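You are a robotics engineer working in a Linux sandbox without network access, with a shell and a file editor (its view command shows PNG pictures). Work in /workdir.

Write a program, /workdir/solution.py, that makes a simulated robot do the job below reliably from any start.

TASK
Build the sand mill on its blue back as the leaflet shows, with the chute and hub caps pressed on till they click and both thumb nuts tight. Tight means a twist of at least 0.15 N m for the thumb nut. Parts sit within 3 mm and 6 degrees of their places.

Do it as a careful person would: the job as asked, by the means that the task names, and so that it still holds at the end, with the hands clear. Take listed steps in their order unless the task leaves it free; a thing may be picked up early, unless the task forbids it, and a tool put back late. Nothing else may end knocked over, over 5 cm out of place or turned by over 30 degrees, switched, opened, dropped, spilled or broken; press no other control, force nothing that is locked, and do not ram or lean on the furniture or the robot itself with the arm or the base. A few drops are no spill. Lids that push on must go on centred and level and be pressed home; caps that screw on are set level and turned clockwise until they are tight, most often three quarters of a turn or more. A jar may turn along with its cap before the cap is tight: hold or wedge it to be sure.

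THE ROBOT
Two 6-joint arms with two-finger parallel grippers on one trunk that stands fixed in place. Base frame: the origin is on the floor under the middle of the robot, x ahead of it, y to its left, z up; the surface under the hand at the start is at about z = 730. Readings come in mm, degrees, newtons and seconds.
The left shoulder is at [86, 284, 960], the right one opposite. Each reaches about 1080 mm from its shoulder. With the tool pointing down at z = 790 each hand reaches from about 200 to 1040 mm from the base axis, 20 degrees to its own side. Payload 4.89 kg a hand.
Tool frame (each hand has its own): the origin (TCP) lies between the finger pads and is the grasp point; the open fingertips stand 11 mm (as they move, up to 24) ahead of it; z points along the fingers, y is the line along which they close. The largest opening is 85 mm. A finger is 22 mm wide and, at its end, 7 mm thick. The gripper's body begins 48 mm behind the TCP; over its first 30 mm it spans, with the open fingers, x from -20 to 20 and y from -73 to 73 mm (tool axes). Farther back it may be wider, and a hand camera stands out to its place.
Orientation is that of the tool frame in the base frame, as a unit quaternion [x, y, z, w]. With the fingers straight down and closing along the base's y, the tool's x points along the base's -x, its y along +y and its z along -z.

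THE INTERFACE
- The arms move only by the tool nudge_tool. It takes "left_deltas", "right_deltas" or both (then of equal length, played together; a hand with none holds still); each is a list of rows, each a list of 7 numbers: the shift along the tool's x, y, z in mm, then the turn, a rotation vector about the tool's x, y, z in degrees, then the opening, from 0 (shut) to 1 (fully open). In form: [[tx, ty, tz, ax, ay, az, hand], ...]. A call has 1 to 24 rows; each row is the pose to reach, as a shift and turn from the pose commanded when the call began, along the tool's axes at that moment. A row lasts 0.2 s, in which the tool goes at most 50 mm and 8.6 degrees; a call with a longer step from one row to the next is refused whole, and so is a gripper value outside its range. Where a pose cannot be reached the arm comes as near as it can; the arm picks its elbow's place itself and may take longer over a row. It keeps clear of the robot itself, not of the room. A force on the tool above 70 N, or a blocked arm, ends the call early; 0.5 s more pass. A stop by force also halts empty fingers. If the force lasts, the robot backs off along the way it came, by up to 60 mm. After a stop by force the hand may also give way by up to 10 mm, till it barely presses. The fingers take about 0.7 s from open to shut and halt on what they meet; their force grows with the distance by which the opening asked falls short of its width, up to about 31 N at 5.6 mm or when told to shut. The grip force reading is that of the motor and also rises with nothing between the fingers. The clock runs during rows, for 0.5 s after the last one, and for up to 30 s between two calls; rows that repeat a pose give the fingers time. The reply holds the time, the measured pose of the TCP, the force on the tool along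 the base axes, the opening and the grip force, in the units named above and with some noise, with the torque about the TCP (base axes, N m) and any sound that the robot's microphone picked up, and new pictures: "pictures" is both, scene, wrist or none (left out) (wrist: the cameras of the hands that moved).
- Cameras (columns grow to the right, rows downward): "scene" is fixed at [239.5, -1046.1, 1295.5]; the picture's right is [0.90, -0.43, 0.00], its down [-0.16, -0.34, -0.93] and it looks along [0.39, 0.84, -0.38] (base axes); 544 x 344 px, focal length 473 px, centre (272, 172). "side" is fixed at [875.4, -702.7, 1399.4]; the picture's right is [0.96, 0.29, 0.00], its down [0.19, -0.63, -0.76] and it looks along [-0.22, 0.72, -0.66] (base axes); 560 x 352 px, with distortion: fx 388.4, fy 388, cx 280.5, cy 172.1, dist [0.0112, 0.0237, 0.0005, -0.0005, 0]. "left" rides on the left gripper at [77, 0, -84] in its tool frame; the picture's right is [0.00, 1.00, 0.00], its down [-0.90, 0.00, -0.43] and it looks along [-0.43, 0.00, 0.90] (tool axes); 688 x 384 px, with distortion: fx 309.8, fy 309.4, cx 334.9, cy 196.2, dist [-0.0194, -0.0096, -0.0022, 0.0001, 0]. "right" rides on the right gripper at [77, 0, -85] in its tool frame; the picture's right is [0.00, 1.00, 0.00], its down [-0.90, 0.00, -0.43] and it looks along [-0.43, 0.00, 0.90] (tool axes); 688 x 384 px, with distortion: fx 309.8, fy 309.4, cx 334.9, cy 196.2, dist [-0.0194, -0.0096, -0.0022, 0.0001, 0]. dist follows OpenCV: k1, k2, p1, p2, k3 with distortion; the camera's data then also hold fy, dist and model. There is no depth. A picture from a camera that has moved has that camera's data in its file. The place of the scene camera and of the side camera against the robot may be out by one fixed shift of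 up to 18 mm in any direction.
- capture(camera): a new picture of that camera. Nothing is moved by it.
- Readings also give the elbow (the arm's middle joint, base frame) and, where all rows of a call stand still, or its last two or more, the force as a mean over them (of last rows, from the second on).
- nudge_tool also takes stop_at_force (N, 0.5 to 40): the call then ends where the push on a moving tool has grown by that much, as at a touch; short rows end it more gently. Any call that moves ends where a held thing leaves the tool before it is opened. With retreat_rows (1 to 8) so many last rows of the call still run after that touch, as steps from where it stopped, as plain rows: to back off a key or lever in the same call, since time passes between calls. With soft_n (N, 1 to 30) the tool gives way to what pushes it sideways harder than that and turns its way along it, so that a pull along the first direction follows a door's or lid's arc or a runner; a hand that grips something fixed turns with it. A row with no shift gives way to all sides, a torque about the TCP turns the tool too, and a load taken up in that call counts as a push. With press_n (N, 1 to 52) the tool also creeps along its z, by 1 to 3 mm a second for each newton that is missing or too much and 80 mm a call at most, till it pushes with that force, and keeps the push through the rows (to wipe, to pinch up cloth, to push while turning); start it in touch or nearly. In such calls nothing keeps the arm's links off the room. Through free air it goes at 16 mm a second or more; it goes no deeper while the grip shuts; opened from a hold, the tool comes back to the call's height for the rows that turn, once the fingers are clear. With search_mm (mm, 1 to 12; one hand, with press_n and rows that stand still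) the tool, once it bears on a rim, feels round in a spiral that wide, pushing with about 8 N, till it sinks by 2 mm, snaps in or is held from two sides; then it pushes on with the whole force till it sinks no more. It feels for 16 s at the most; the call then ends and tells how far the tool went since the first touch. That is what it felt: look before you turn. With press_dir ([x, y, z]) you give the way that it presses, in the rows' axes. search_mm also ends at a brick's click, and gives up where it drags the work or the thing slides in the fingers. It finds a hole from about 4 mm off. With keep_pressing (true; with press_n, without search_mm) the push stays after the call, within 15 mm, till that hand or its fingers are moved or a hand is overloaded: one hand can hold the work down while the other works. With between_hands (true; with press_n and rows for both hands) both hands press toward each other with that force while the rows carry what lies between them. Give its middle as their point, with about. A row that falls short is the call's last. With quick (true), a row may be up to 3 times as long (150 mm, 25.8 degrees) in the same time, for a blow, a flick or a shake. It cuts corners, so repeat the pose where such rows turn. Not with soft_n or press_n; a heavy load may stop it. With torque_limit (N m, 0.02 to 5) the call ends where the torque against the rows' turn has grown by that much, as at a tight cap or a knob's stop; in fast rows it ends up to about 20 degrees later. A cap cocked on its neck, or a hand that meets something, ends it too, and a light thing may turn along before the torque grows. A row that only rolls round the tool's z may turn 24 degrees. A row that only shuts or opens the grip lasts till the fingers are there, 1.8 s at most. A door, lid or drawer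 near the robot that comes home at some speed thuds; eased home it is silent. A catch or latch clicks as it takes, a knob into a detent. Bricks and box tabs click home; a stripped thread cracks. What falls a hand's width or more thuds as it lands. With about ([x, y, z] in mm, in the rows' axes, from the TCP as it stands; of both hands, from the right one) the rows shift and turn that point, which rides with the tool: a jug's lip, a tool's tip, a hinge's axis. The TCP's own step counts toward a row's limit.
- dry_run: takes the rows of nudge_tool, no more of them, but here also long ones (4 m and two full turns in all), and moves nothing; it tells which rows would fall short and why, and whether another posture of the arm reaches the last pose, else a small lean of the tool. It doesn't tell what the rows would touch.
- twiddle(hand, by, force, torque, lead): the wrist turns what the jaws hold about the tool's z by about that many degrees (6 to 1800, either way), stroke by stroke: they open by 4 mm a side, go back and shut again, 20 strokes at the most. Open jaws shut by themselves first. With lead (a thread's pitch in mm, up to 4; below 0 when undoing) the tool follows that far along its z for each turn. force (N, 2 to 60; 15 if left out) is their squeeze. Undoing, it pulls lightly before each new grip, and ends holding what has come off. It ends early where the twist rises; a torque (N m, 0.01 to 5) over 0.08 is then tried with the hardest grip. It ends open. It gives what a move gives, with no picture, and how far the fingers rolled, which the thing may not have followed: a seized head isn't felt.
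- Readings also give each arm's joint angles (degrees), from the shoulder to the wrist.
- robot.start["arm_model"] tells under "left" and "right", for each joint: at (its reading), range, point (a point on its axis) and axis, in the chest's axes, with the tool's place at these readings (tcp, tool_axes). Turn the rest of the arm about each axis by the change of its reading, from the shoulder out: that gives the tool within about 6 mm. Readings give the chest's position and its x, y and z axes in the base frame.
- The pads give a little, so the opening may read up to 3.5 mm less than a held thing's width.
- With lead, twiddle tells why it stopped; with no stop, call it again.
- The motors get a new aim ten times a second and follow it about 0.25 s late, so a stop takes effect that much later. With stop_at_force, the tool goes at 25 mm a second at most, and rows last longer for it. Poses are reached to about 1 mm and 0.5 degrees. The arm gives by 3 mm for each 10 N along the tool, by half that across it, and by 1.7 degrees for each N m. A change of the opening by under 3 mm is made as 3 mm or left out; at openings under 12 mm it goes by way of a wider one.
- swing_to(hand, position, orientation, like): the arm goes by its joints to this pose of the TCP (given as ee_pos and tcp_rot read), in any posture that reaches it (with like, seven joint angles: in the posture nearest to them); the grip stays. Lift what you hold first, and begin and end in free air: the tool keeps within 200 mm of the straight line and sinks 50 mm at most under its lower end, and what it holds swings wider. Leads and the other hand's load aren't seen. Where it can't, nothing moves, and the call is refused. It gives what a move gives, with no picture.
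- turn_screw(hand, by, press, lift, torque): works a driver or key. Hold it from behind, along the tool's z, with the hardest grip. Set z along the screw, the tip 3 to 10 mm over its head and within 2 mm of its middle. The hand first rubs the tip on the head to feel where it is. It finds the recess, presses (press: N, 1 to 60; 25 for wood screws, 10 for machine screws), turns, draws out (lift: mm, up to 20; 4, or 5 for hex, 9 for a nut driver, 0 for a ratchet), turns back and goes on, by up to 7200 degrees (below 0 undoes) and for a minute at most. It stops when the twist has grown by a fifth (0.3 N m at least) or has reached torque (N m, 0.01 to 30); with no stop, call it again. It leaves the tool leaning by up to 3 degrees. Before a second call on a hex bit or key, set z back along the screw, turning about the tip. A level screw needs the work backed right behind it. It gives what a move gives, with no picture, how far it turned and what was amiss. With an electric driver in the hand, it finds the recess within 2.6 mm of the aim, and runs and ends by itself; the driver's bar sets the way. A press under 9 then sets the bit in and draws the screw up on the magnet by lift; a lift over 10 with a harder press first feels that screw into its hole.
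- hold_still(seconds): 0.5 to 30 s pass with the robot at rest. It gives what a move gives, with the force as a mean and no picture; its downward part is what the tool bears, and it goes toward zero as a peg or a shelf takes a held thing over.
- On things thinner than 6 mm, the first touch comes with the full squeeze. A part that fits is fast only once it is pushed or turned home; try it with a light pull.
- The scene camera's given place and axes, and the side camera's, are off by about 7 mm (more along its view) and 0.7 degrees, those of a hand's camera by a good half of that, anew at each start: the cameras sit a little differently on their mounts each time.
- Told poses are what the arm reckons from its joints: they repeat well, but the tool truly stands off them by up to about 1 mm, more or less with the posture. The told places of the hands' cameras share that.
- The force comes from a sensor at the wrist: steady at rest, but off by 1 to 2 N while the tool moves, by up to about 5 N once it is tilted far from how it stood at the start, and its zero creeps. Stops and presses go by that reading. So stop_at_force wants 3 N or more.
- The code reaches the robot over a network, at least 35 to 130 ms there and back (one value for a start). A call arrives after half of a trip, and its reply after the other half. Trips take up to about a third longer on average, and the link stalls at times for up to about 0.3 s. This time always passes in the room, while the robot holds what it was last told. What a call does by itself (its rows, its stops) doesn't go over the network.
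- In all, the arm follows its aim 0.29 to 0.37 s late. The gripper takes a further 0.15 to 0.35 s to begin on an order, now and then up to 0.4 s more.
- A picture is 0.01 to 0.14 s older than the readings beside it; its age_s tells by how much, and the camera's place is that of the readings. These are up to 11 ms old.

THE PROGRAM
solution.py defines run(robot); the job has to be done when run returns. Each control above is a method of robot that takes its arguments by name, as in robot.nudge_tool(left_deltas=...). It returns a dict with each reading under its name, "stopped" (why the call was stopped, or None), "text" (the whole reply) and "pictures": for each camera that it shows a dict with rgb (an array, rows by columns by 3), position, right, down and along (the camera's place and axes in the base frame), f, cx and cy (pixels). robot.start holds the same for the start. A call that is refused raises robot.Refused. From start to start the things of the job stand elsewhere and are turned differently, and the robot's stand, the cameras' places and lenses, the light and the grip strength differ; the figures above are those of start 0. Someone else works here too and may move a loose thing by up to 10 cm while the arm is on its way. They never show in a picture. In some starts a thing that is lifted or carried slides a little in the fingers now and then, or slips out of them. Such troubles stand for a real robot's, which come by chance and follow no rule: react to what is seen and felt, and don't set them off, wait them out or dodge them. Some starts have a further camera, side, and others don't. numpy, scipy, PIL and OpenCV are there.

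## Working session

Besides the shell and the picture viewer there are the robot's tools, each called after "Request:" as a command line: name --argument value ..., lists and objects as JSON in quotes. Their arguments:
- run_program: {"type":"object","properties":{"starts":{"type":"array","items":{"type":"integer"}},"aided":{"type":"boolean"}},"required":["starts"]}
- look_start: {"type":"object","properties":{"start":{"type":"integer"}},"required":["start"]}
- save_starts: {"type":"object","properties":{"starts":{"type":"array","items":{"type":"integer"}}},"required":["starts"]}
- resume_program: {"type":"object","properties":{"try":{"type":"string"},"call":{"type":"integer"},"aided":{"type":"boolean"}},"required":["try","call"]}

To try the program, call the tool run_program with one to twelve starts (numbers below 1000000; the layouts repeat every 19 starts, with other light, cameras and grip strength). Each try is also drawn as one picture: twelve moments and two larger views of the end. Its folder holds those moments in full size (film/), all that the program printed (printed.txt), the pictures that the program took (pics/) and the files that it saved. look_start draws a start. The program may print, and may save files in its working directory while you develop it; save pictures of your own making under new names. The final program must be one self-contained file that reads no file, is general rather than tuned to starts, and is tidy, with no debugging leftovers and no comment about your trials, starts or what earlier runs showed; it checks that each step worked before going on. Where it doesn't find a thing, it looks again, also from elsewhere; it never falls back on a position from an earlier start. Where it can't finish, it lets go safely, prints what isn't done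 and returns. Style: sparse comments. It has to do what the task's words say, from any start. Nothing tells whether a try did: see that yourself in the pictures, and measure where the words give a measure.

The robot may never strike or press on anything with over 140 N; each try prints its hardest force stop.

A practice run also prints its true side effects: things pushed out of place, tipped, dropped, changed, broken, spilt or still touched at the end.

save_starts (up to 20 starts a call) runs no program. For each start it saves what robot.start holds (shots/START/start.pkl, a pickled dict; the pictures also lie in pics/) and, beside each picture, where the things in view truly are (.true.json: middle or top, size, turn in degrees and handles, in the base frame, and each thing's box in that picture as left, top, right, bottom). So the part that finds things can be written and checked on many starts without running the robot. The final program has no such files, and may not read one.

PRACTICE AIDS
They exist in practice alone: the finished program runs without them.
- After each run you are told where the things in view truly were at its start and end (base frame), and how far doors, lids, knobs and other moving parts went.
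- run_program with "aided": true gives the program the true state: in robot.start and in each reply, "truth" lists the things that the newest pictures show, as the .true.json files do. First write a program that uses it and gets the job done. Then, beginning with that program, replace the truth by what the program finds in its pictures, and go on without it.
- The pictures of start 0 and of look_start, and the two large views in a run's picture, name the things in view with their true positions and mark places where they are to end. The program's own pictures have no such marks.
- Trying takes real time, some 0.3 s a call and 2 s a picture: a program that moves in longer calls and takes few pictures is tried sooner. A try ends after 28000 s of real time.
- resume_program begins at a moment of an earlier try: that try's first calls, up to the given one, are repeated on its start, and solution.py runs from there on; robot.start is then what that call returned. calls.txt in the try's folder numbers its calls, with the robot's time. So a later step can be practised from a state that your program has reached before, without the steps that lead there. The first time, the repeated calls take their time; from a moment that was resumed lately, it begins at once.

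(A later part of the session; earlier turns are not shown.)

```bash
cd /workdir && cat src/35_find.py src/50_arm.py
```

```text
# Finding: a shape's outline is matched with the patches of its colour.

HUES = {'blue': (208, 240, .28), 'orange': (12, 29, .62), 'yellow': (38, 58, .6), 'red': (-8, 10, .6),
        'green': (112, 155, .45), 'teal': (158, 197, .38), 'pink': (-40, -8, .3), 'purple': (252, 305, .28)}


def colour_masks(picture):
    hsv = cv2.cvtColor(cv2.GaussianBlur(picture.rgb, (0, 0), .8).astype(np.float32) / 255, cv2.COLOR_RGB2HSV)
    hue, saturation, value = hsv.transpose(2, 0, 1)
    hand = np.zeros(hue.shape, np.uint8)
    for body in picture.own:
        for solid in body.shape.solids[:6]:
            seen = carry(picture.sees(body), solid.skin(6))
            cv2.fillConvexPoly(hand, cv2.convexHull(picture.project(seen[seen[:, 2] > 15]).astype(np.int32)), 1)
    black = cv2.morphologyEx(((value < .22) & (saturation < .45)).astype(np.uint8), cv2.MORPH_OPEN, np.ones((7, 7)))
    hand = cv2.dilate(hand | black & cv2.dilate(hand, np.ones((81, 301))), np.ones((5, 5))) > 0
    masks = {name: ((hue - low) % 360 < high - low) & (saturation > least) & (value > .07)
             for name, (low, high, least) in HUES.items()}
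    woody = (hue > 26) & (hue < 52) & (saturation < .58) & ~hand
    sure = woody & (saturation > .27)
    pale = .66 * np.median(np.r_[saturation[sure], .38])
    masks['wood'] = woody & (saturation > pale) & (value > .55 * np.percentile(np.r_[value[sure], .4], 80))
    masks['grey'] = (saturation < pale) & (value > .1) & ~hand
    whiteness, ground = value * (1 - saturation), (masks['wood'] | masks['grey']).astype(np.float32)
    around = cv2.blur(whiteness * ground, (121, 121)) / (cv2.blur(ground, (121, 121)) + 1e-3)
    masks['white'] = masks['grey'] & (whiteness > 1.2 * around)
    masks['hand'] = hand
    return masks


def colours(picture, colour):
    """Where the picture shows the colour, and where it would unless something is in front."""
    if not picture.masks:
        picture.masks = colour_masks(picture)
    masks = picture.masks
    if (colour,) not in masks:
        front = [masks[c] for c in HUES if c != colour and (c != 'blue' or colour in ('grey', 'wood'))]
        front += [masks['white']] * (colour in HUES)
        masks[colour,] = masks[colour] | ~(np.any(front, 0) | masks['hand'])
    return masks[colour], masks[colour,]


def overlap(picture, thing):
    """Pixel counts within the thing's outline (its colour, in view, all) and round it (its colour, in view)."""
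    seen = carry(picture.sees(thing), thing.shape.corners)
    if seen[:, 2].min() < 15:
        return np.zeros(5)
    uv = picture.project(seen)
    halo = int(min(2 + thing.shape.size / 6, 14) * picture.f[0] / seen[:, 2].mean()) + 1
    low = np.clip(uv.min(0) - halo, 0, picture.size).astype(int)
    high = np.clip(uv.max(0) + halo + 1, 0, picture.size).astype(int)
    if (high - low).min() < 2:
        return np.zeros(5)
    outline = np.zeros((high - low)[::-1], np.uint8)
    for corners in np.split(np.round(4 * (uv - low)).astype(np.int32), thing.shape.splits):
        cv2.fillConvexPoly(outline, cv2.convexHull(corners), 1, shift=2)
    near = cv2.dilate(outline, np.ones((2 * halo + 1,) * 2, np.uint8)) > outline
    shown, open_view = (m[low[1]:high[1], low[0]:high[0]] for m in colours(picture, thing.colour))
    outline = outline > 0
    return np.array([np.count_nonzero(m) for m in (outline & shown, outline & open_view, outline,
                                                   near & shown, near & open_view)])


def likeness(pictures, thing, strict=False):
    counts = np.array([overlap(p, thing) for p in pictures])
    hit, inside, _, spill, around = counts.sum(0)
    return hit / (inside + spill + .1 * counts[:, 2].max() + 10) * (1 - strict * spill / (around + 10))


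def climb(pictures, thing, ways, rounds=3):
    """Moves the thing along the ways (pose -> pose, by an amount) for as long as its likeness grows."""
    best, pose = likeness(pictures, thing), thing.pose
    for size in .5 ** np.arange(rounds):
        for _ in range(8):
            before = best
            for way, amount in itertools.product(ways, (size, -size)):
                thing.pose = way(pose, amount)
                score = likeness(pictures, thing)
                if score > best:
                    best, pose = score, thing.pose
            if best < before + 1e-3:
                break
    thing.pose = pose
    return best


def slides(thing):
    step = 2 + thing.shape.size / 12

    def spin(pose, amount):
        centre = carry(pose, thing.shape.centre)
        return shift(*centre) @ turn(z=amount * np.degrees(step / thing.shape.size)) @ shift(*-centre) @ pose
    return [lambda pose, a: shift(x=a * step) @ pose, lambda pose, a: shift(y=a * step) @ pose, spin]


def level(thing, spread=3., rise=0., tilt=0.):
    """The freedom of a thing that lies on something level."""
    spin = min(np.degrees(spread / thing.shape.size) * 2, 6)
    return freedom([spread, spread, rise, tilt, tilt, spin], inv(thing.pose) @ shift(*thing.centre))


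def patches(picture, colour):
    """The middle and the area of each patch of a colour."""
    mask = cv2.morphologyEx(colours(picture, colour)[0].astype(np.uint8), cv2.MORPH_CLOSE, np.ones((3, 3)))
    _, _, stats, middles = cv2.connectedComponentsWithStats(mask)
    return [(middle, area) for middle, area in zip(middles[1:], stats[1:, cv2.CC_STAT_AREA]) if area > 40]


def resting(shape, rest, spot, yaw):
    """The pose of a shape that rests that way up, with its middle over the spot."""
    return flat(*spot, yaw) @ shift(*-carry(rest, shape.centre)[:2], -carry(rest, shape.corners)[:, 2].min()) @ rest


def best_pose(pictures, thing, poses, scenery, keep=3):
    """Sets the thing where it best matches the pictures, setting out from the poses; returns how well."""
    def score(pose):
        thing.pose = pose
        return likeness(pictures, thing)
    starts, results = [], [(0, 0, poses[0])]
    for value, i in sorted(((score(pose), i) for i, pose in enumerate(poses)), reverse=True):
        if value > .15 and len(starts) < keep and all(
                norm(untwist(inv(pose) @ poses[i])) > 14 + thing.shape.size / 10 for pose in starts):
            starts.append(poses[i])
    for thing.pose in starts:
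        if climb(pictures, thing, slides(thing)) < max(.4, results[0][1] - .15):
            continue
        clearest = sorted(pictures, key=lambda p: -overlap(p, thing)[0])[:2]
        edges = support(refine(clearest, {thing: level(thing)}, scenery)[thing])
        value = likeness(pictures, thing, strict=True)
        results = sorted(results + [(value + edges / 2, value, thing.pose)], key=lambda r: -r[0])
    thing.pose = results[0][2]
    return results[0][0]


def seek(pictures, kind, colour, floor, scenery, rests=(np.eye(4),)):
    """Things of that kind in the pictures, the likeliest first, each with its score."""
    def possible(spot, picture):
        return norm(spot[:2]) < 1300 and not any(
            b.shape.hides(carry(inv(b.pose), [spot]), inv(picture.sees(b))[:3, 3], 0)[0]
            for b in scenery if b.kind == 'leaflet')
    shape, found, tried = SHAPES[kind], [], []
    blobs = [(area, i, middle) for i, p in enumerate(pictures) for middle, area in patches(p, colour)]
    for area, i, middle in sorted(blobs, key=lambda blob: -blob[0]):
        picture, thing = pictures[i], Thing(kind, colour)
        spot = picture.on_level(middle, TABLE + min(shape.centre[2], 20))[0]
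        if not possible(spot, picture) or any(norm(spot[:2] - other[:2]) < 5 + shape.size / 3 for other in tried):
            continue
        spot[2] = floor(spot)
        thing.pose = resting(shape, rests[0], spot, 0)
        if not .25 < area / (overlap(picture, thing)[2] + 1) < 4:
            continue
        poses = [resting(shape, rest, spot, yaw) for rest in rests
                 for yaw in range(0, PERIOD.get(kind, 360) if rest is rests[0] else 360, 15)]
        score = best_pose(pictures, thing, poses, scenery)
        tried.append(spot)
        if score > .5 and possible(thing.centre, picture):
            tried.append(thing.centre)
            found.append((score, thing))
    found.sort(key=lambda f: -f[0])
    return [(score, thing) for i, (score, thing) in enumerate(found)
            if all(norm(thing.centre - other.centre) > shape.size for _, other in found[:i])]


def seek_stands(pictures, tray, scenery):
    """The axles' sockets have the colour of their tray and are found by their round edges."""
    xy = np.stack(np.meshgrid(np.arange(-115., 116), np.arange(-125., 126)), -1)
    points = carry(tray.pose, at_height(xy.reshape(-1, 2), TRAY_FLOOR + SOCKET_TOP))
    votes, views = np.zeros(xy.shape[:2]), np.zeros(xy.shape[:2])
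    for picture in pictures:
        uv = picture.pixels(points).reshape(xy.shape)
        plain = colours(picture, 'grey')[0] & ~picture.masks['white']
        plain = picture.sample(plain.astype(np.float32), uv) * picture.inside(uv) > .5
        plain = cv2.erode(plain.astype(np.uint8), cv2.getStructuringElement(cv2.MORPH_ELLIPSE, (21, 21)))
        grey = cv2.GaussianBlur(np.log(picture.sample(picture.rgb.astype(np.float32), uv).mean(2) + 5), (0, 0), .7)
        slope = np.stack(np.gradient(grey - cv2.GaussianBlur(grey, (0, 0), 2.5))[::-1], -1)
        slope /= norm(slope)[..., None] + .015
        rounds = [np.roll(abs(slope @ out) - abs(slope @ [-out[1], out[0]]),
                          tuple(-np.round(8.8 * out[::-1]).astype(int)), (0, 1)) for out in ring(24)]
        weight = plain * (300 / norm(picture.camera[:3, 3] - points).reshape(plain.shape)) ** 4
        votes += weight * np.mean(rounds, 0)
        views += weight
    votes = cv2.GaussianBlur(votes / (views + .2), (0, 0), .8)
    peaks = (votes == cv2.dilate(votes, np.ones((25, 25)))) & (votes > .22)
    found = []
    for spot, vote in zip(xy[peaks], votes[peaks]):
        stand = Thing('stand', None, tray.pose @ shift(*spot, TRAY_FLOOR))
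        refine(pictures, {stand: level(stand, 1.5)}, scenery, NEAR[1:])
        found.append((vote, stand))
    return sorted(found, key=lambda f: -f[0])

# Moving.

OVERHEAD = TABLE + 85
GIVE = .52  # mm that the arm yields for each newton


class Chain:
    """An arm's kinematics, from the model that the robot gives."""

    def __init__(self, model, chest):
        self.real = [i for i, axis in enumerate(model['axis']) if any(axis)]
        self.zero = np.array(model['at'])[self.real]
        self.range = np.array(model['range'])[self.real]
        self.points = carry(chest, np.array(model['point'])[self.real])
        self.axes = unit(np.array(model['axis'])[self.real] @ chest[:3, :3].T)
        self.tool = chest @ frame(model['tcp'], Rotation.from_matrix(np.array(model['tool_axes']).T).as_matrix())
        self.base = self.points[0]

    def forward(self, q):
        """The tool's pose, and each joint's place and axis."""
        turns = Rotation.from_rotvec(self.axes * (q - self.zero)[:, None], degrees=True).as_matrix()
        T, points, axes = np.eye(4), [], []
        for R, point, axis in zip(turns, self.points, self.axes):
            points.append(T[:3, :3] @ point + T[:3, 3])
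            axes.append(T[:3, :3] @ axis)
            T = T @ frame(point - R @ point, R)
        return T @ self.tool, np.array(points), np.array(axes)

    def solve(self, goal, seed=None):
        """Joint angles for a pose in the arm's usual posture, or None."""
        q = (self.zero if seed is None else seed).copy()
        for _ in range(40):
            T, points, axes = self.forward(q)
            sense = np.sign(axes[-1] @ T[:3, 2])
            E = T[:3, :3].T @ goal[:3, :3]
            roll = np.degrees(np.arctan2(E[1, 0] - E[0, 1], E[0, 0] + E[1, 1]))
            if abs(roll) > 20:
                q[-1] += sense * roll
                continue
            error = np.r_[goal[:3, 3] - T[:3, 3], 300 * T[:3, :3] @ Rotation.from_matrix(E).as_rotvec()]
            if norm(error) < .5:
                q[-1] = wrap(q[-1])
                return q if ((q > self.range[:, 0] + 3) & (q < self.range[:, 1] - 3)).all() else None
            J = np.r_[np.cross(axes, T[:3, 3] - points).T, 300 * axes.T]
            step = np.degrees(np.linalg.solve(J.T @ J + 30 * np.eye(len(q)), J.T @ error))
            if abs(step).max() < .02:
                break
            q += step / max(1, abs(step).max() / 25)
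            q[2] = max(q[2], 3)
        return None


class Arm:
    def __init__(self, link, hand):
        self.link, self.hand = link, hand
        start = link.reply
        chest = frame(start['chest position'], np.array(start['chest axes']).T)
        self.chain = Chain(start['arm_model'][hand], chest)
        self.order = 1.
        self.mount = inv(self.pose) @ Picture(start['pictures'][hand]).told
        self.sense = np.sign(self.chain.axes[-1] @ self.chain.tool[:3, 2])
        self.aim, self.evidence, self.sunk = self.pose, 1, 0.
        self.held, self.calibrated, self.station = None, False, self.pose

    def reading(self, name):
        return self.link.reply[f'{self.hand}_{name}']

    @property
    def pose(self):
        return frame(self.reading('ee_pos'), Rotation.from_quat(self.reading('tcp_rot')).as_matrix())

    @property
    def opening(self):
        return self.reading('gripper_width')

    @property
    def joints(self):
        return np.array(self.reading('joint angles'))[self.chain.real]

    @property
    def force(self):
        return np.array(self.link.reply.get(f'{self.hand}_mean force', self.reading('contact_force')))

    @property
    def twist(self):
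        return self.reading('torque')[2]

    @property
    def load(self):
        """Corners of the hand and of what it holds, in the tool frame."""
        held = [carry(self.held.pose, self.held.shape.corners)] if self.held else []
        return np.vstack([whole_hand(30).corners, *held])

    def holds(self, kind):
        return -3.5 < self.opening - HOLDS[kind].width < 2

    def play(self, poses, **options):
        steps = [inv(self.aim) @ pose for pose in poses]
        rows = [[*map(float, untwist(step)), float(self.order)] for step in steps]
        reply = self.link.call('nudge_tool', **{f'{self.hand}_deltas': rows}, **options)
        self.track(poses[-1], reply['stopped'])
        return reply['stopped']

    def track(self, goal, lost):
        """Keeps an estimate of the commanded pose, round which the measured one scatters."""
        way, error = norm(untwist(inv(self.aim) @ goal)), untwist(inv(goal) @ self.pose)
        if lost or norm(error[:3]) > 1.6 or norm(error[3:]) > .9:
            self.aim, self.evidence = self.pose, 1
        elif way > .5:
            self.evidence = 1 + 1 / (1 / self.evidence + (way / 150) ** 2)
            self.aim = goal @ twist(error / self.evidence)
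        else:
            self.aim = goal

    def line(self, start, goal, stride=35.):
        """Poses along a straight way, with the wrist rolling in the sense that its joint allows."""
        q = self.chain.solve(goal, self.joints)
        roll = 0. if q is None else self.sense * (q[-1] - self.joints[-1])
        rest = untwist(inv(start) @ goal @ turn(z=-roll))
        n = int(max(norm(rest[:3]) / stride, (norm(rest[3:]) + abs(roll)) / 8)) + 1
        return [start @ twist(rest * i / n) @ turn(z=roll * i / n) for i in range(1, n + 1)]

    def follow(self, poses, rest=1, **options):
        """Goes through the poses; returns why it was stopped, or None."""
        while len(poses) + rest > 24:
            batch, poses = poses[:18], poses[18:]
            stopped = self.play(batch, **options)
            if stopped:
                return stopped
        return self.play(poses + poses[-1:] * rest, **options)

    def move(self, goal, stride=35., **options):
        return self.follow(self.line(self.aim, goal, stride), **options)

    def rise(self, height, stride=10.):
        return self.move(shift(z=height) @ self.aim, stride)

    def roll(self, angle, step=23.5, **options):
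        n = int(abs(angle) / step) + 1
        return self.follow([self.aim @ turn(z=angle * i / n) for i in range(1, n + 1)], **options)

    def press(self, force, angle=0., step=23.5, rest=4, **options):
        """Pushes straight down; the commanded pose then lies deeper than the tool, by the arm's give."""
        before, joint = self.aim, self.joints[-1]
        stopped = self.roll(angle, step, rest=rest, press_n=force, press_dir=list(-before[2, :3]), **options)
        self.sunk = GIVE * max(self.force[2], 0)
        rolled = self.sense * (self.joints[-1] - joint) if stopped else angle
        self.aim = shift(z=self.pose[2, 3] - self.sunk - before[2, 3]) @ before @ turn(z=rolled)
        return stopped

    def feel(self):
        """Feels round for the hole with the part that bears on its rim."""
        self.play([self.aim] * 3, press_n=8, search_mm=3, press_dir=list(-self.aim[2, :3]))
        self.sunk = GIVE * max(self.force[2], 0)
        self.aim = shift(z=-self.sunk) @ self.pose
        self.ease()

    def ease(self):
        if self.sunk:
            self.rise(self.sunk, 4)
        self.sunk = 0.

    def preset(self, opening):
        """Sets the opening that the fingers take on during the next move."""
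        self.order = float(np.clip(opening / 85, 0, 1))

    def grip(self, opening):
        self.preset(opening)
        self.play([self.aim] * 3)

    def look(self):
        picture = Picture(self.link.capture(self.hand), self.hand, self.pose, self.opening)
        picture.mount = self.mount
        picture.own = [Body(fingers(self.opening), np.eye(4), self.hand)]
        return picture

    def distance(self, point):
        return norm(point[..., :2] - self.chain.base[:2])

    def facing(self, point):
        return bearing(point[:2] - self.chain.base[:2])

    def reaches(self, pose, bend=16):
        """Whether the arm gets there with its elbow still bent that far."""
        q = self.chain.solve(pose) if self.distance(pose[:3, 3]) < 1100 else None
        return q is not None and q[2] > bend

    def viewpoint(self, target, distance, heading=0, lean=0):
        """A pose with the target on the camera's axis; the hand leans out as far as it has to."""
        for more in range(0, 41, 8):
            T = turn(z=self.facing(target)) @ turn(y=-lean - more) @ turn(z=heading) @ DOWN
            camera = T @ self.mount
            far = max(distance, (OVERHEAD + 30 - target[2] + camera[2, 3]) / -camera[2, 2])
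            T[:3, 3] = target - carry(camera, [0, 0, far])
            if self.reaches(T, 25):
                return T
        return None


class Link:
    """The robot, its newest readings and the sounds that it has heard."""

    def __init__(self, robot):
        self.robot, self.reply, self.heard = robot, robot.start, ''

    def call(self, name, **arguments):
        self.reply = getattr(self.robot, name)(**arguments)
        self.heard += str(self.reply.get('heard') or '')
        return self.reply

    def capture(self, camera):
        self.reply = {**self.reply, **self.robot.capture(camera=camera)}
        return self.reply['pictures'][camera]
```

```bash
cd /workdir && cat src/60_bench.py src/70_plan.py
```

```text
# What is known of the table and the things on it.

class Bench:
    def __init__(self, back):
        self.back, self.things, self.views = back, [back], []

    def loose(self, kind, colour=None):
        return [t for t in self.things
                if t.kind == kind and colour in (None, t.colour) and t.seat is None and not t.hand]

    def supply(self, kind, colour):
        return self.loose(kind, colour) + self.loose('stand') * (kind == 'axle')

    def built(self, kind):
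        return [t for t in self.things if t.kind == kind and t.seat is not None]

    @property
    def scenery(self):
        return [t for t in self.things if t.kind != 'tray']

    def floor(self, point):
        for thing in [self.back] + self.loose('tray'):
            if thing.shape.solids[0].gap(at_height(carry(inv(thing.pose), [point])[:, :2], 2))[0] < 0:
                return TABLE + (PLATE if thing is self.back else TRAY_FLOOR)
        return TABLE

    def ride(self):
        for thing in self.things:
            if thing.seat is not None:
                thing.pose = self.back.pose @ thing.seat

    def skins(self, skip=None):
        return np.vstack([carry(t.pose, t.shape.skin) for t in self.things if t is not skip and not t.hand])

    def room(self, tool, opening, skins):
        """How far the hand at that pose stays from the things and, counted threefold, from the floor."""
        hand = whole_hand(opening)
        points = carry(inv(tool), skins)
        points = points[((points > hand.low - 10) & (points < hand.high + 10)).all(1)]
        corners = carry(tool, hand.corners)
        lowest = corners[corners[:, 2].argmin()]
        return min(hand.gap(points).min(initial=10), 3 * (lowest[2] - self.floor(lowest)))

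    def missing(self):
        """The kinds and colours of parts that are neither built in nor known to lie somewhere."""
        known = [('axle' if t.kind == 'stand' else t.kind, t.colour) for t in self.things]
        wanted = [step[:2] for step in STEPS]
        return [part for part in dict.fromkeys(wanted) if known.count(part) < wanted.count(part)]

    def forget(self, thing):
        self.things = [t for t in self.things if t is not thing]

    def add(self, found, least, most):
        for score, thing in found:
            same = [t for t in self.things if (t.kind, t.colour) == (thing.kind, thing.colour)]
            taken = any(norm(t.centre - thing.centre) < .75 * max(t.shape.size, thing.shape.size)
                        for t in self.things if t.colour == thing.colour and not t.hand)
            if score > least and len(same) < most and not taken:
                self.things.append(thing)

    def check(self, pictures):
        """Follows loose things that have shifted a little, and forgets those that are gone."""
        for thing in list(self.things):
            if not thing.colour or thing.seat is not None or thing.hand or thing.kind in ('back', 'leaflet'):
                continue
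            showing = [p for p in pictures if in_view(p, thing)]
            if showing and likeness(showing, thing) < (.8 if thing.kind == 'tray' else .55):
                before = thing.pose
                if best_pose(showing, thing, [before], self.scenery) < sure(thing.colour):
                    thing.pose = before
                    self.forget(thing)
                if thing.kind == 'tray' and (thing not in self.things or norm(before - thing.pose)[:2].max() > 6):
                    for stand in self.loose('stand') + self.loose('socket'):
                        if norm(stand.pose[:2, 3] - before[:2, 3]) < thing.shape.size:
                            self.forget(stand)

    def take_stock(self, pictures):
        self.check(pictures)
        if not self.loose('leaflet'):
            leaflet, outward = Thing('leaflet', 'grey'), bearing(self.back.centre)
            poses = [flat(*self.back.pose[:3, 3], outward + yaw) @ shift(far, aside) @ turn(y=27)
                     for yaw in (-20, 0, 20) for far in range(130, 400, 30) for aside in (-100, 0, 100)]
            self.add([(best_pose(pictures, leaflet, poses, [self.back]), leaflet)], 1, 1)
        if len(self.loose('tray')) < 2:
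            self.add(seek(pictures, 'tray', 'grey', lambda point: TABLE, self.scenery), .95, 2)
        for kind, colour in self.missing():
            count = [step[:2] for step in STEPS].count((kind, colour))
            if colour:
                self.add(seek(pictures, kind, colour, self.bed if kind == 'bar' else self.floor, self.scenery),
                         sure(colour), count)
            for tray in self.loose('tray') * (kind == 'axle'):
                self.add(seek_stands(pictures, tray, self.scenery), 0, count - sum(t.kind == kind for t in self.things))

    def bed(self, point):
        """The height of the cross bar, which has rails on its tray."""
        floor = self.floor(point)
        return floor + RAILS * (floor == TABLE + TRAY_FLOOR)

    def open_ground(self, cell=5):
        """A function that tells how far points on the table are from its edge, and from the nearest tray."""
        corner = self.back.pose[:2, 3] - 450
        xy = corner + cell * np.stack(np.meshgrid(*[np.arange(900 // cell)] * 2, indexing='ij'), -1)
        points = at_height(xy.reshape(-1, 2), TABLE)
        wood, other = np.zeros((2, *xy.shape[:2]))
        for picture in self.views:
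            seen = carry(inv(picture.camera), points).reshape(*xy.shape[:2], 3)
            uv = picture.project(seen)
            valid = picture.inside(uv) & (seen[..., 2] > 50)
            shown, open_view = (picture.sample(m.astype(np.float32), uv) * valid for m in colours(picture, 'wood'))
            wood, other = wood + shown, other + open_view - shown
        table, taken = (wood > .5) & (wood > 2 * other), np.zeros(wood.shape, bool)
        for thing in self.things:
            if not thing.hand and thing.seat is None and thing.kind != 'leaflet':
                low, high = thing.shape.low, thing.shape.high
                local = carry(inv(thing.pose), at_height(points[:, :2], thing.centre[2]))
                gap = (abs(local - (low + high) / 2) - (high - low) / 2).max(1).reshape(wood.shape)
                table |= gap < 12
                taken |= (gap < cell / 2) & (thing.kind == 'tray')
        table = cv2.morphologyEx(table.astype(np.uint8), cv2.MORPH_CLOSE, np.ones((5, 5)))
        fields = np.stack([cell * cv2.distanceTransform(m.astype(np.uint8), cv2.DIST_L2, 5) for m in (table, ~taken)])

        def gaps(points):
            index = np.clip(np.round((points[..., :2] - corner) / cell).astype(int), 0, len(table) - 1)
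            return fields[:, index[..., 0], index[..., 1]]
        return gaps


def in_view(picture, thing):
    _, shown, whole, _, _ = overlap(picture, thing)
    uv = picture.pixels(carry(thing.pose, thing.shape.corners))
    return shown > .5 * whole > 60 and picture.inside(uv).mean() > .7


def sure(colour):
    return .75 if colour == 'white' else .97


# Planning.

def overhead(tool, load):
    """The pose raised so far that the load (points in the tool frame) passes over everything."""
    return shift(z=max(0, OVERHEAD - carry(tool, load)[:, 2].min())) @ tool


def awkwardness(arm, tool):
    heading = wrap(yaw_of(tool @ inv(DOWN)) - arm.facing(tool[:3, 3]))
    return tilt_of(tool @ DOWN) / 6 + abs(heading) / 70


def cheapest(choices, extra, bound=np.inf):
    """The least total of a known cost and a further one, which is worked out only where it can matter."""
    best = bound, None
    for cost, choice in sorted(choices, key=lambda c: c[0]):
        if cost >= best[0]:
            break
        more, result = extra(choice, best[0] - cost)
        if cost + more < best[0]:
            best = cost + more, result
    return best


def plan_grip(bench, arm, part, goals, bound=45):
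    """The cost, and the hand's pose for taking the part, its grip on it and the goal that suits that grip."""
    hold, skins, known = HOLDS[part.kind], bench.skins(part), {}
    skins = skins[np.min([norm(skins - pose[:3, 3]) for pose in [part.pose] + goals[::6]], 0) < 330]

    def tightness(tool, grip, bound):
        key = tuple(np.round(10 * tool[:3] + .01).flat)
        if key not in known:
            room = bench.room(tool, hold.opening, skins)
            known[key] = [25 / min(room, 7) - 25 / 7 if room > .8 else np.inf, None]
        cost, reached = known[key]
        if cost < bound and reached is None:
            load = np.vstack([whole_hand(30).corners, carry(inv(grip), part.shape.corners)])
            reached = known[key][1] = arm.reaches(tool) and arm.reaches(overhead(tool, load))
        return cost if reached else np.inf

    def placing(grip, bound):
        tools = [(goal, goal @ grip) for goal in goals]
        return cheapest([(awkwardness(arm, tool), (goal, tool)) for goal, tool in tools if tool[2, 2] < -.45],
                        lambda choice, left: (tightness(choice[1], grip, 3 * left) / 3, choice[0]), bound)

    def taking(choice, bound):
        tool, grip = choice
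        cost, goal = placing(grip, bound)
        return np.inf if goal is None else cost + tightness(tool, grip, bound - cost), (tool, grip, goal)

    choices, tip = [], shift(z=fingertip(hold.width))
    for askew in (0, 6, -6)[:1 if part.kind in PERIOD else 3]:
        swing = tip @ turn(x=askew) @ inv(tip)
        for cost, grip in grips(part.kind):
            tool = part.pose @ grip @ swing
            if tool[2, 2] < -.65 and abs(tool[2, 1]) < .2:
                choices.append((cost + abs(askew) + awkwardness(arm, tool), (tool, grip)))
    return cheapest(choices, taking, bound)


def spun(pose, kind, step=15):
    """The pose, and for a round part all its turns."""
    return [pose @ turn(z=yaw) for yaw in range(0, 360, step if kind in PERIOD else 360)]


def spread_out(poses, points):
    """Points of the back at each of the poses (x, y, yaw)."""
    c, s = np.cos(np.radians(poses[:, 2:])), np.sin(np.radians(poses[:, 2:]))
    x, y = np.array(points, float)[:, :2].T
    return np.stack([poses[:, :1] + c * x - s * y, poses[:, 1:2] + s * x + c * y], -1)


def strain(bench, arms, poses):
    """How far beyond easy reach the seats lie, for the arms that get at their parts."""
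    total = np.zeros(len(poses))
    for kind, colour, seat in STEPS:
        seats = spread_out(poses, [carry(seat, HOLDS[kind].places[0][:3])])[:, 0]
        worst = np.zeros(len(poses))
        for part in bench.supply(kind, colour):
            nearest = min(arm.distance(part.centre) for arm in arms)
            able = [arm for arm in arms if arm.distance(part.centre) <= max(nearest, 880)]
            worst = np.maximum(worst, np.min([arm.distance(seats) for arm in able], 0) - 875)
        total += worst * (.15 if kind in ('axle', 'wheel', 'cap') else .5)
        if kind == 'nut':
            total += 3 * np.maximum(np.min([arm.distance(seats) for arm in arms], 0) - 870, 0)
    return total


def plan_site(bench, arms):
    """The poses through which to slide the back so that the arms reach all its seats, and the parts in its way."""
    here = np.r_[bench.back.pose[:2, 3], yaw_of(bench.back.pose)]
    moves = np.array(list(itertools.product(range(-240, 241, 12), range(-180, 181, 12), range(-110, 111, 10))))
    gaps, plate = bench.open_ground(), bench.back.shape.solids[0]
    outline = np.vstack([plate.outline, plate.rim(16)[0]])
    parts = [t for t in bench.things if t.kind in HOLDS and t is not bench.back and t.seat is None
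             and bench.floor(t.centre) == TABLE]
    edge, trays = gaps(spread_out(here[None], outline)).min(-1)[:, 0]

    def sliding(move, bound):
        poses = here + np.linspace(0, 1, 25)[1:, None] * move
        last = gaps(spread_out(poses[-1:], outline)).min(-1)[:, 0]
        cost = 1.5 * max(0, 35 - last[0]) + max(0, 30 - last[1])
        if last.min() < 12 or cost > bound:
            return np.inf, None
        swept = spread_out(poses, outline)
        if (gaps(swept).min((1, 2)) < [min(edge, 10), min(trays, 12)]).any():
            return np.inf, None
        blocking = [t for t in parts if norm(swept - t.centre[:2]).min() < t.shape.size + 10]
        return cost + 30 * len(blocking), ([flat(x, y, TABLE, yaw) for x, y, yaw in poses], blocking)

    staying = strain(bench, arms, here[None])[0] + 3 * max(0, 25 - edge)
    costs = strain(bench, arms, here + moves) + 8 + norm(moves[:, :2]) / 25 + abs(moves[:, 2]) / 12
    return cheapest(zip(costs, moves), sliding, staying)[1] or ([], [])


def free_spots(bench, part, arm):
    """Poses on the trays where the part would stand well clear of all else, the handiest for that arm first."""
    skins, spots = cKDTree(bench.skins(part)[:, :2]), []
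    for tray in bench.loose('tray'):
        for x, y in itertools.product(range(-90, 91, 30), repeat=2):
            spot = carry(tray.pose, [x, y, TRAY_FLOOR])
            room = skins.query(spot[:2])[0] - part.shape.size
            if room > 8:
                spots.append((max(arm.distance(spot) - 800, 0) / 5 - min(room, 35), spot))
    return [resting(part.shape, np.eye(4), spot, 0) for _, spot in sorted(spots, key=lambda s: s[0])]
```

```bash
cd /workdir && cat src/80_job.py
```

```text
# The job.

TIGHT = .15  # N m
ROLL = 165  # how far the wrist turns to either side
NUT_GRIP = 59.5  # the fingertips' height while they turn a nut, just over the bar's ribs


class Trouble(Exception):
    """A step went wrong."""


class Job:
    def __init__(self, robot):
        self.link = Link(robot)
        self.arms = [Arm(self.link, hand) for hand in HANDS]
        self.bench, self.origin, self.busy = None, None, None
        self.todo, self.lost, self.doubts = list(STEPS), [], []

    @property
    def back(self):
        return self.bench.back

    # Getting about.

    def engage(self, arm):
        """Gives the arm the table to itself."""
        if self.busy is not arm:
            for other in self.arms:
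                if other is not arm:
                    self.travel(other, other.station)
            self.busy = arm
        if not arm.calibrated:
            self.calibrate(arm)

    def travel(self, arm, goal):
        """Goes up and across to the goal, or to the lowest safe height over it."""
        load = arm.load
        start, end = overhead(arm.aim, load), overhead(goal, load)
        if start[2, 3] > arm.aim[2, 3] + 2:
            self.expect(arm, arm.move(start, 25))
        way = [overhead(pose, load) for pose in arm.line(arm.aim, end)]
        if goal is not arm.station and self.leaflet_gap(way, load) < min(20, self.leaflet_gap([start, end], load) - 3):
            self.travel(arm, arm.station)
            way = [overhead(pose, load) for pose in arm.line(arm.aim, end)]
        self.expect(arm, arm.follow(way))

    def leaflet_gap(self, poses, load):
        behind = box(0, 200, -210, 210, 0, 297)
        return min([behind.gap(carry(inv(leaflet.pose) @ pose, load)).min()
                    for leaflet in (self.bench.loose('leaflet') if self.bench else []) for pose in poses] + [np.inf])

    def expect(self, arm, stopped=None):
        if arm.held and arm.opening < HOLDS[arm.held.kind].width - 4:
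            part, arm.held = arm.held, None
            self.bench.forget(part)
            self.lost.append(carry(arm.pose @ part.pose, part.shape.centre))
            raise Trouble(f'the {part.kind} slipped out of the hand')
        if stopped:
            raise Trouble(f'the {arm.hand} arm was stopped: {stopped}')

    def lower(self, arm, goal, stride=5.):
        """A gentle move that has to meet nothing."""
        self.expect(arm, arm.move(goal, stride, rest=2, stop_at_force=5))

    # Looking.

    def view(self, arm, target, distance, heading=0, lean=0):
        pose = arm.viewpoint(target, distance, heading, lean)
        if pose is None:
            return []
        if not arm.held:
            arm.preset(85)
        self.travel(arm, pose)
        return [arm.look()]

    def find_back(self):
        def looks():
            shots = self.link.robot.start['pictures']
            yield [arm.look() for arm in self.arms] + [Picture(shots[name]) for name in shots if name not in HANDS]
            for angle in (0, 25, -25, 50):
                target = carry(turn(z=angle), [750, 0, TABLE])
                arm = self.nearest(target)
                yield self.view(arm, target, 450)
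                self.travel(arm, arm.station)
        for pictures in looks():
            found = [f for p in pictures for f in seek([p], 'back', 'blue', lambda point: TABLE, [])]
            score, back = max(found, key=lambda f: f[0], default=(0, None))
            if score > .85:
                self.bench, self.origin = Bench(back), flat(*back.pose[:3, 3], bearing(back.centre))
                for arm, aside in zip(self.arms, (290, -290)):
                    facing = arm.facing(carry(self.origin, [0, aside, 0]))
                    arm.station = flat(*arm.chain.base[:2], TABLE + 250, facing) @ shift(x=540) @ DOWN
                return
        raise Trouble('the blue back was not found')

    def nearest(self, point):
        return min(self.arms, key=lambda arm: arm.distance(point))

    def fit_back(self, pictures, steps=WIDE, spread=3.):
        traces = refine(pictures, {self.back: level(self.back, spread)}, self.bench.scenery, steps)[self.back]
        self.bench.ride()
        return support(traces, 60)

    def follow_back(self, arm, pictures):
        """Brings the back's pose up to date, and looks for it farther round if it has been moved."""
        back, last = self.back, self.back.pose
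        if pictures and self.fit_back(pictures) > .7 and likeness(pictures, back) > .75:
            return
        poses = [shift(x, y) @ last @ turn(z=yaw) for x in range(-120, 121, 30) for y in range(-120, 121, 30)
                 for yaw in (range(-45, 46, 15) if self.bench.built('axle') or arm.calibrated else (0, 180))]
        for distance, heading in ((280, 0), (380, 0), (320, 60), (320, -60)):
            pictures = self.view(arm, last[:3, 3], distance, heading)
            if pictures and best_pose(pictures, back, [last] + poses, []) > .8:
                self.bench.ride()
                if self.fit_back(pictures) > .55:
                    return
        back.pose = last
        self.bench.ride()
        raise Trouble('the blue back is not to be seen')

    def calibrate(self, arm):
        """Finds how the camera sits on the hand, from several views of the back."""
        for _ in range(3):
            self.follow_back(arm, [])
            target = carry(self.back.pose, [0, 0, PLATE])
            pictures = [arm.look()] + [picture for heading, lean in ((80, 0), (0, 20), (-80, 0))
                                       for picture in self.view(arm, target, 190, heading, lean)]
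            traces = refine(pictures, {self.back: level(self.back, 5)}, self.bench.scenery, ((16, 8), (12, 6)) + WIDE,
                            mount=freedom([4, 4, 10, .5, .5, .5]))[self.back]
            self.bench.ride()
            if len(pictures) > 2 and min(support([trace]) for trace in traces) > .6:
                arm.mount, arm.calibrated = pictures[0].mount, True
                self.bench.views += pictures
                return
        raise Trouble(f'the {arm.hand} camera could not be calibrated')

    def survey(self, places):
        """Takes stock from views of places (ahead, aside, distance) round where the back lay at first."""
        pictures = []
        for ahead, aside, distance in places:
            target = carry(self.origin, [ahead, aside, 0])
            arm = self.nearest(carry(self.origin, [0, np.sign(aside) * 290, 0]))
            self.engage(arm)
            pictures += self.view(arm, target, distance)
        self.bench.views += pictures
        self.bench.take_stock(pictures)

    def search(self, wanted):
        """Looks round, first where things were lost, until what is wanted has turned up."""
        while self.lost and not wanted():
            ahead, aside, _ = carry(inv(self.origin), self.lost.pop())
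            self.survey([(ahead, np.clip(aside, -350, 350), distance) for distance in (340, 250)])
        self.lost = []
        sides = (1, -1) if self.busy is self.arms[0] else (-1, 1)
        for places in (((0, 290, 330), (0, 120, 380)), ((-70, 320, 250), (60, 320, 250)),
                       ((120, 330, 380), (-60, 130, 250), (40, 130, 280))):
            for side in sides:
                if wanted():
                    return
                self.survey([(ahead, side * aside, distance) for ahead, aside, distance in places])

    # Taking a part.

    def choose(self, parts, goals):
        """The best of the parts, the arm for it and its plan; or None."""
        def planning(choice, bound):
            arm, part = choice
            if part.kind == 'stand':
                part = Thing('axle', None, part.pose)
                self.bench.forget(choice[1])
            cost, plan = plan_grip(self.bench, arm, part, goals, bound)
            if part is not choice[1]:
                self.bench.things.append(choice[1])
            return cost, (*choice, plan)
        far = [(arm, part, max(arm.distance(part.centre), arm.distance(goals[0][:3, 3])))
               for arm in self.arms for part in parts]
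        return cheapest([(max(distance - 850, 0) / 12 + 2 * (arm is not self.busy), (arm, part))
                         for arm, part, distance in far if distance < 1120], planning, 45)[1]

    def inspect(self, arm, part, tool):
        """Looks closely at a loose part; returns whether it is there."""
        self.engage(arm)
        arm.preset(85)
        self.travel(arm, shift(z=60) @ tool)
        picture, before = arm.look(), part.centre
        self.bench.take_stock([picture])
        if part in self.bench.things:
            free = level(part, 3, *((1, 2) if part.kind == 'bar' else (0, 0)))
            edges = support(refine([picture], {part: free}, self.bench.scenery, WIDE[1:])[part])
            if edges > .3 if part.kind == 'stand' else likeness([picture], part) + edges / 2 > sure(part.colour) - .1:
                return True
        self.bench.forget(part)
        self.lost.append(before)
        return False

    def take(self, parts, goals):
        """Grips one of the parts so that it can be set at one of the goals; returns the arm and that goal."""
        seen = None
        for _ in range(8):
            self.search(parts)
            choice = self.choose([seen[1]] if seen else parts(), goals())
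            if not choice:
                raise Trouble('no part can be taken to its place' if parts() else 'the part was not found')
            arm, part, (tool, grip, goal) = choice
            if seen == (arm, part):
                break
            seen = (arm, part) if self.inspect(arm, part, tool) else None
        else:
            raise Trouble('the part is not where it was seen')
        kind = 'axle' if part.kind == 'stand' else part.kind
        arm.preset(HOLDS[kind].opening)
        self.travel(arm, tool)
        self.expect(arm, arm.move(shift(z=max(carry(part.pose, part.shape.corners)[:, 2].max(), TABLE + 58) + 25
                                        - carry(tool, arm.load)[:, 2].min()) @ tool, 20))
        self.lower(arm, tool)
        if norm(arm.pose[:3, 3] - tool[:3, 3]) > 1.8:
            raise Trouble(f'the fingers did not get down to the {kind}')
        arm.grip(0)
        if part.kind == 'stand':
            self.bench.forget(part)
            self.bench.things.append(Thing('socket', None, part.pose))
            part = Thing('axle', None, part.pose)
            self.bench.things += [part] * arm.holds(kind)
        if not arm.holds(kind):
            arm.grip(HOLDS[kind].opening)
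            raise Trouble(f'the {kind} was not gripped')
        if part is not self.back:
            part.pose, part.hand, arm.held = inv(grip), arm.hand, part
            self.expect(arm, arm.rise(20, 8))
        return arm, grip, goal

    def fit_held(self, arm, picture):
        """Finds how the part lies between the fingers."""
        part, results = arm.held, []
        pads = shift(z=fingertip(arm.opening) - 8)
        start = part.pose

        def attempt(pose, spread):
            part.pose = pose
            traces = refine([picture], {part: freedom(spread, inv(pose) @ pads)}, [], NEAR)[part]
            results.append((support(traces) + (likeness([picture], part) if part.colour else .8), part.pose))
        for yaw in range(-24, 25, 8) if part.kind == 'wheel' else [0]:
            attempt(start @ turn(z=yaw), [1, .5, .7, .7, 1.5, 3 if part.kind == 'wheel' else 1.5])
        if max(r[0] for r in results) < 1.4:
            for x, z, angle in itertools.product((0, -4, 4), (0, 4, 8), (0, -10, 10)):
                attempt(shift(x, 0, z) @ pads @ turn(y=angle) @ inv(pads) @ start, [2, .5, 2, .7, 5, 2])
        part.pose = max(results, key=lambda r: r[0])[1]

    def let_go(self, arm):
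        part, arm.held = arm.held, None
        arm.ease()
        part.pose, part.hand = arm.pose @ part.pose, None
        arm.grip(HOLDS[part.kind].opening)
        self.expect(arm, arm.rise(25))

    def set_down(self, arm, goal):
        tool = goal @ inv(arm.held.pose)
        self.travel(arm, tool)
        arm.move(shift(z=-1) @ tool, 5, stop_at_force=4)
        self.expect(arm)
        self.let_go(arm)

    def put_aside(self, part, towards):
        spots = free_spots(self.bench, part, towards)[:3]
        if not spots:
            raise Trouble(f'there is no room for the {part.kind}')
        goals = [spot @ turn(z=yaw) for spot in spots for yaw in range(0, 360, 30)]
        arm, _, goal = self.take(lambda: [part] * (part in self.bench.things), lambda: goals)
        self.set_down(arm, goal)

    def place_back(self):
        """Slides the back to where the arms reach all its seats."""
        for _ in range(4):
            way, blocking = plan_site(self.bench, self.arms)
            for part in blocking:
                self.put_aside(part, self.nearest(part.centre))
            if not way:
                return
            arm, grip, _ = self.take(lambda: [self.back], lambda: way[-1:])
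            self.back.pose = way[-1]
            arm.follow([pose @ grip for pose in way], stop_at_force=12)
            self.back.pose = flat(*(arm.pose @ inv(grip))[:2, 3], TABLE, yaw_of(arm.pose @ inv(grip)))
            arm.grip(HOLDS['back'].opening)
            self.follow_back(arm, self.view(arm, self.back.pose[:3, 3], 260))
            if norm(untwist(inv(way[-1]) @ self.back.pose)) < 12:
                return

    # Building a part in.

    def target(self, kind, seat):
        """Where the seat is; the caps go by the bar, which has some play."""
        if kind == 'cap':
            return self.bench.built('bar')[0].pose @ shift(z=-SLEEVE_TOP) @ seat
        return self.back.pose @ seat

    def line_up(self, arm):
        """Fits the mill and the held part to one picture."""
        part, picture = arm.held, arm.look()
        pads = inv(part.pose) @ shift(z=fingertip(arm.opening) - 8)
        free = {self.back: freedom([2, 2, 0, 0, 0, 1]), part: freedom([1, .5, .5, .5, 1.5, 1.5], pads)}
        bars = self.bench.built('bar') * (part.kind == 'cap')
        free.update({bar: freedom([1.5, 1.5, 0, 0, 0, .7]) for bar in bars})
        traces = refine([picture], free, self.bench.scenery)
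        for bar in bars:
            bar.seat = inv(self.back.pose) @ bar.pose
        self.bench.ride()
        if support(traces[part]) < .55:
            self.fit_held(arm, picture)
        return support(traces[self.back], 40) > .55

    def insert(self, arm, grip, seat):
        """Lowers the held part onto its seat; returns the seat as the part is turned on it."""
        part = arm.held

        def turned():
            return seat @ turn(z=yaw_of(grip @ part.pose) * (part.kind in PERIOD))

        def over(height):
            return shift(z=height) @ self.target(part.kind, turned()) @ inv(part.pose)

        def standoff():
            return (arm.pose @ part.pose)[2, 3] - self.target(part.kind, seat)[2, 3]

        height, found = ENTRY[part.kind] + 5, False
        for attempt in range(6):
            if not found:
                self.travel(arm, over(height))
                picture = arm.look()
                self.fit_held(arm, picture)
                self.follow_back(arm, [picture])
                self.travel(arm, over(height))
            self.lower(arm, over(height))
            found = self.line_up(arm)
            if found and norm(arm.pose[:3, 3] - over(height)[:3, 3]) > 1:
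                self.lower(arm, over(height))
                found = self.line_up(arm)
            if not found:
                height = ENTRY[part.kind] + 5
                continue
            self.link.heard = ''
            self.expect(arm, arm.move(over(height - 2)))
            arm.move(over(-3), 4, stop_at_force=5)
            self.expect(arm)
            if standoff() > STANDOFF.get(part.kind, 2.5) and attempt >= 1:
                arm.feel()
                arm.move(shift(z=-3 - standoff()) @ arm.aim, 4, stop_at_force=5)
                self.expect(arm)
            if standoff() < STANDOFF.get(part.kind, 2.5):
                return turned()
            height = standoff() + 5
            self.expect(arm, arm.rise(5, 4))
        raise Trouble(f'the {part.kind} did not go onto its seat')

    def clicked(self, arm, forces):
        for force in forces:
            if 'snap' not in self.link.heard and 'click' not in self.link.heard:
                arm.press(force, rest=5)
        arm.ease()
        return 'snap' in self.link.heard or 'click' in self.link.heard

    def push_home(self, arm, part, tool):
        """Presses on top of the part with the shut fingers."""
        top = carry(part.pose, [0, 0, part.shape.high[2]])
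        tool = frame(top - fingertip(0) * tool[:3, 2], tool[:3, :3])
        self.travel(arm, tool)
        arm.grip(0)
        self.lower(arm, shift(z=12) @ tool)
        arm.move(shift(z=-3) @ tool, 3, stop_at_force=5)
        done = self.clicked(arm, (20, 32, 45))
        arm.rise(15)
        return done

    def confirm(self, arm, part):
        """Whether the part is seen on its seat."""
        arm.preset(85)
        self.travel(arm, shift(z=25) @ arm.aim)
        picture = arm.look()
        self.follow_back(arm, [picture])
        seated = part.pose
        edges = support(refine([picture], {part: freedom([1, 1, 1, 1, 1, 2])}, self.bench.scenery)[part])
        shown = likeness([picture], part) > .5 if part.colour else edges > .35
        error, part.pose = norm(part.pose[:3, 3] - seated[:3, 3]), seated
        return shown and (error < 3 or part.kind in ('bar', 'nut'))

    def build_in(self, kind, colour, seat):
        arm, grip, goal = self.take(lambda: self.bench.supply(kind, colour),
                                    lambda: spun(self.target(kind, seat), kind))
        part = arm.held
        seat = self.insert(arm, grip, seat @ inv(self.target(kind, seat)) @ goal)
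        home = kind not in ('chute', 'cap') or self.clicked(arm, (14, 22))
        tool = arm.aim
        self.let_go(arm)
        part.seat = inv(self.back.pose) @ self.target(kind, seat)
        if kind == 'nut':
            part.seat = shift(z=part.pose[2, 3] - TABLE - BAR_TOP) @ part.seat
        self.bench.ride()
        if not self.confirm(arm, part):
            self.bench.forget(part)
            self.lost.append(part.centre)
            raise Trouble(f'the {kind} is not on its seat')
        if not home and not self.push_home(arm, part, tool):
            self.doubts.append(f'the {kind} was pressed on, but no click was heard')

    # The thumb nuts.

    def over_nut(self, arm, nut, joint):
        """The upright pose for turning the nut, with the wrist's last joint at that angle."""
        tool = flat(*nut.pose[:2, 3], TABLE + NUT_GRIP + fingertip(26), arm.facing(nut.centre)) @ DOWN
        q = arm.chain.solve(tool)
        return None if q is None else tool @ turn(z=arm.sense * (joint - q[-1]))

    def find_nut(self, arm, nut):
        arm.preset(HOLDS['nut'].opening)
        self.travel(arm, self.over_nut(arm, nut, -ROLL))
        self.follow_back(arm, [arm.look()])
        self.lower(arm, shift(z=18) @ self.over_nut(arm, nut, -ROLL))
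        refine([arm.look()], {self.back: level(self.back, 1), nut: freedom([1, 1, 1, 0, 0, 0])}, self.bench.scenery)
        nut.seat = inv(self.back.pose) @ nut.pose
        self.bench.ride()

    def nip_up(self, arm, nut, zero):
        """Turns on in small steps until the nut is tight or the mill turns with it; returns the greatest twist."""
        yaw, twists = yaw_of(self.back.pose), [0]
        while arm.joints[-1] < ROLL + 3 and len(twists) < 14:
            arm.press(11, 5, 2.6, rest=2)
            twists.append(arm.twist - zero)
            axis = freedom([.7, .7, 0, 0, 0, 6], nut.seat)
            refine([arm.look()], {self.back: axis}, self.bench.scenery, ((22, 10), (14, 6)) + WIDE)
            self.bench.ride()
            if twists[-1] > TIGHT + .1 or abs(wrap(yaw_of(self.back.pose) - yaw)) > 9:
                break
            if len(twists) > 4 and max(twists) < .06:
                break
        return max(twists)

    def tighten(self, nut):
        able = [arm for arm in self.arms if arm.distance(nut.centre) < 905]
        if not able:
            raise Trouble('the nut is out of reach')
        arm = self.busy if self.busy in able else able[0]
        self.engage(arm)
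        self.find_nut(arm, nut)
        free_run = 360 * (nut.seat[2, 3] - BAR_TOP - 1.6)
        for _ in range(14):
            self.lower(arm, self.over_nut(arm, nut, -ROLL), 4)
            zero = arm.twist
            arm.grip(0)
            if not arm.holds('nut'):
                arm.grip(HOLDS['nut'].opening)
                raise Trouble('the nut was not gripped')
            snug = arm.press(8, 2 * ROLL, 23.5 if free_run > 250 else 8, rest=1, torque_limit=.09)
            free_run -= arm.joints[-1] + ROLL
            twist_reached = self.nip_up(arm, nut, zero) if snug else 0
            arm.ease()
            arm.grip(HOLDS['nut'].opening)
            if twist_reached > TIGHT + .04:
                nut.seat = shift(z=BAR_TOP - nut.seat[2, 3]) @ nut.seat
                self.bench.ride()
                self.expect(arm, arm.rise(25))
                return
            self.expect(arm, arm.roll(-ROLL - arm.joints[-1]))
            if snug:
                self.find_nut(arm, nut)
        raise Trouble('the nut did not get tight')

    # The whole.

    def recover(self):
        """Puts down what is still held and takes the hand up."""
        for arm in self.arms:
            arm.ease()
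            if arm.held:
                spots = free_spots(self.bench, arm.held, arm)
                yaw = yaw_of(arm.pose @ arm.held.pose)
                if spots:
                    self.set_down(arm, spots[0] @ turn(z=yaw))
            self.travel(arm, arm.aim)

    def persist(self, step, *arguments):
        for tries_left in range(4, -1, -1):
            try:
                return step(*arguments)
            except (Trouble, self.link.robot.Refused) as trouble:
                if not tries_left:
                    raise
                print(f'Trying again: {trouble}.')
            with contextlib.suppress(Trouble):
                self.recover()

    def prepare(self):
        self.persist(self.find_back)
        self.persist(self.survey, [(0, -290, 330), (0, -120, 380), (0, 120, 380), (0, 290, 330)])
        self.persist(self.search, lambda: not self.bench.missing())
        self.persist(self.place_back)

    def build(self):
        while self.todo:
            kind, colour, seat = self.todo[0]
            self.persist(self.build_in, kind, colour, seat)
            if kind == 'nut':
                self.persist(self.tighten, min(self.bench.built('nut'), key=lambda t: norm(t.seat[:3, 3] - seat[:3, 3])))
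            self.todo.pop(0)

    def withdraw(self):
        self.recover()
        for arm in self.arms:
            arm.preset(85)
            self.travel(arm, arm.station)


def run(robot):
    job = Job(robot)
    try:
        job.prepare()
        job.build()
    except (Trouble, robot.Refused) as trouble:
        print(f'Gave up: {trouble}. Not done: ' + ', '.join(step[0] for step in job.todo) + '.')
    with contextlib.suppress(Trouble, robot.Refused):
        job.withdraw()
    for doubt in job.doubts:
        print(f'Not sure: {doubt}.')
```

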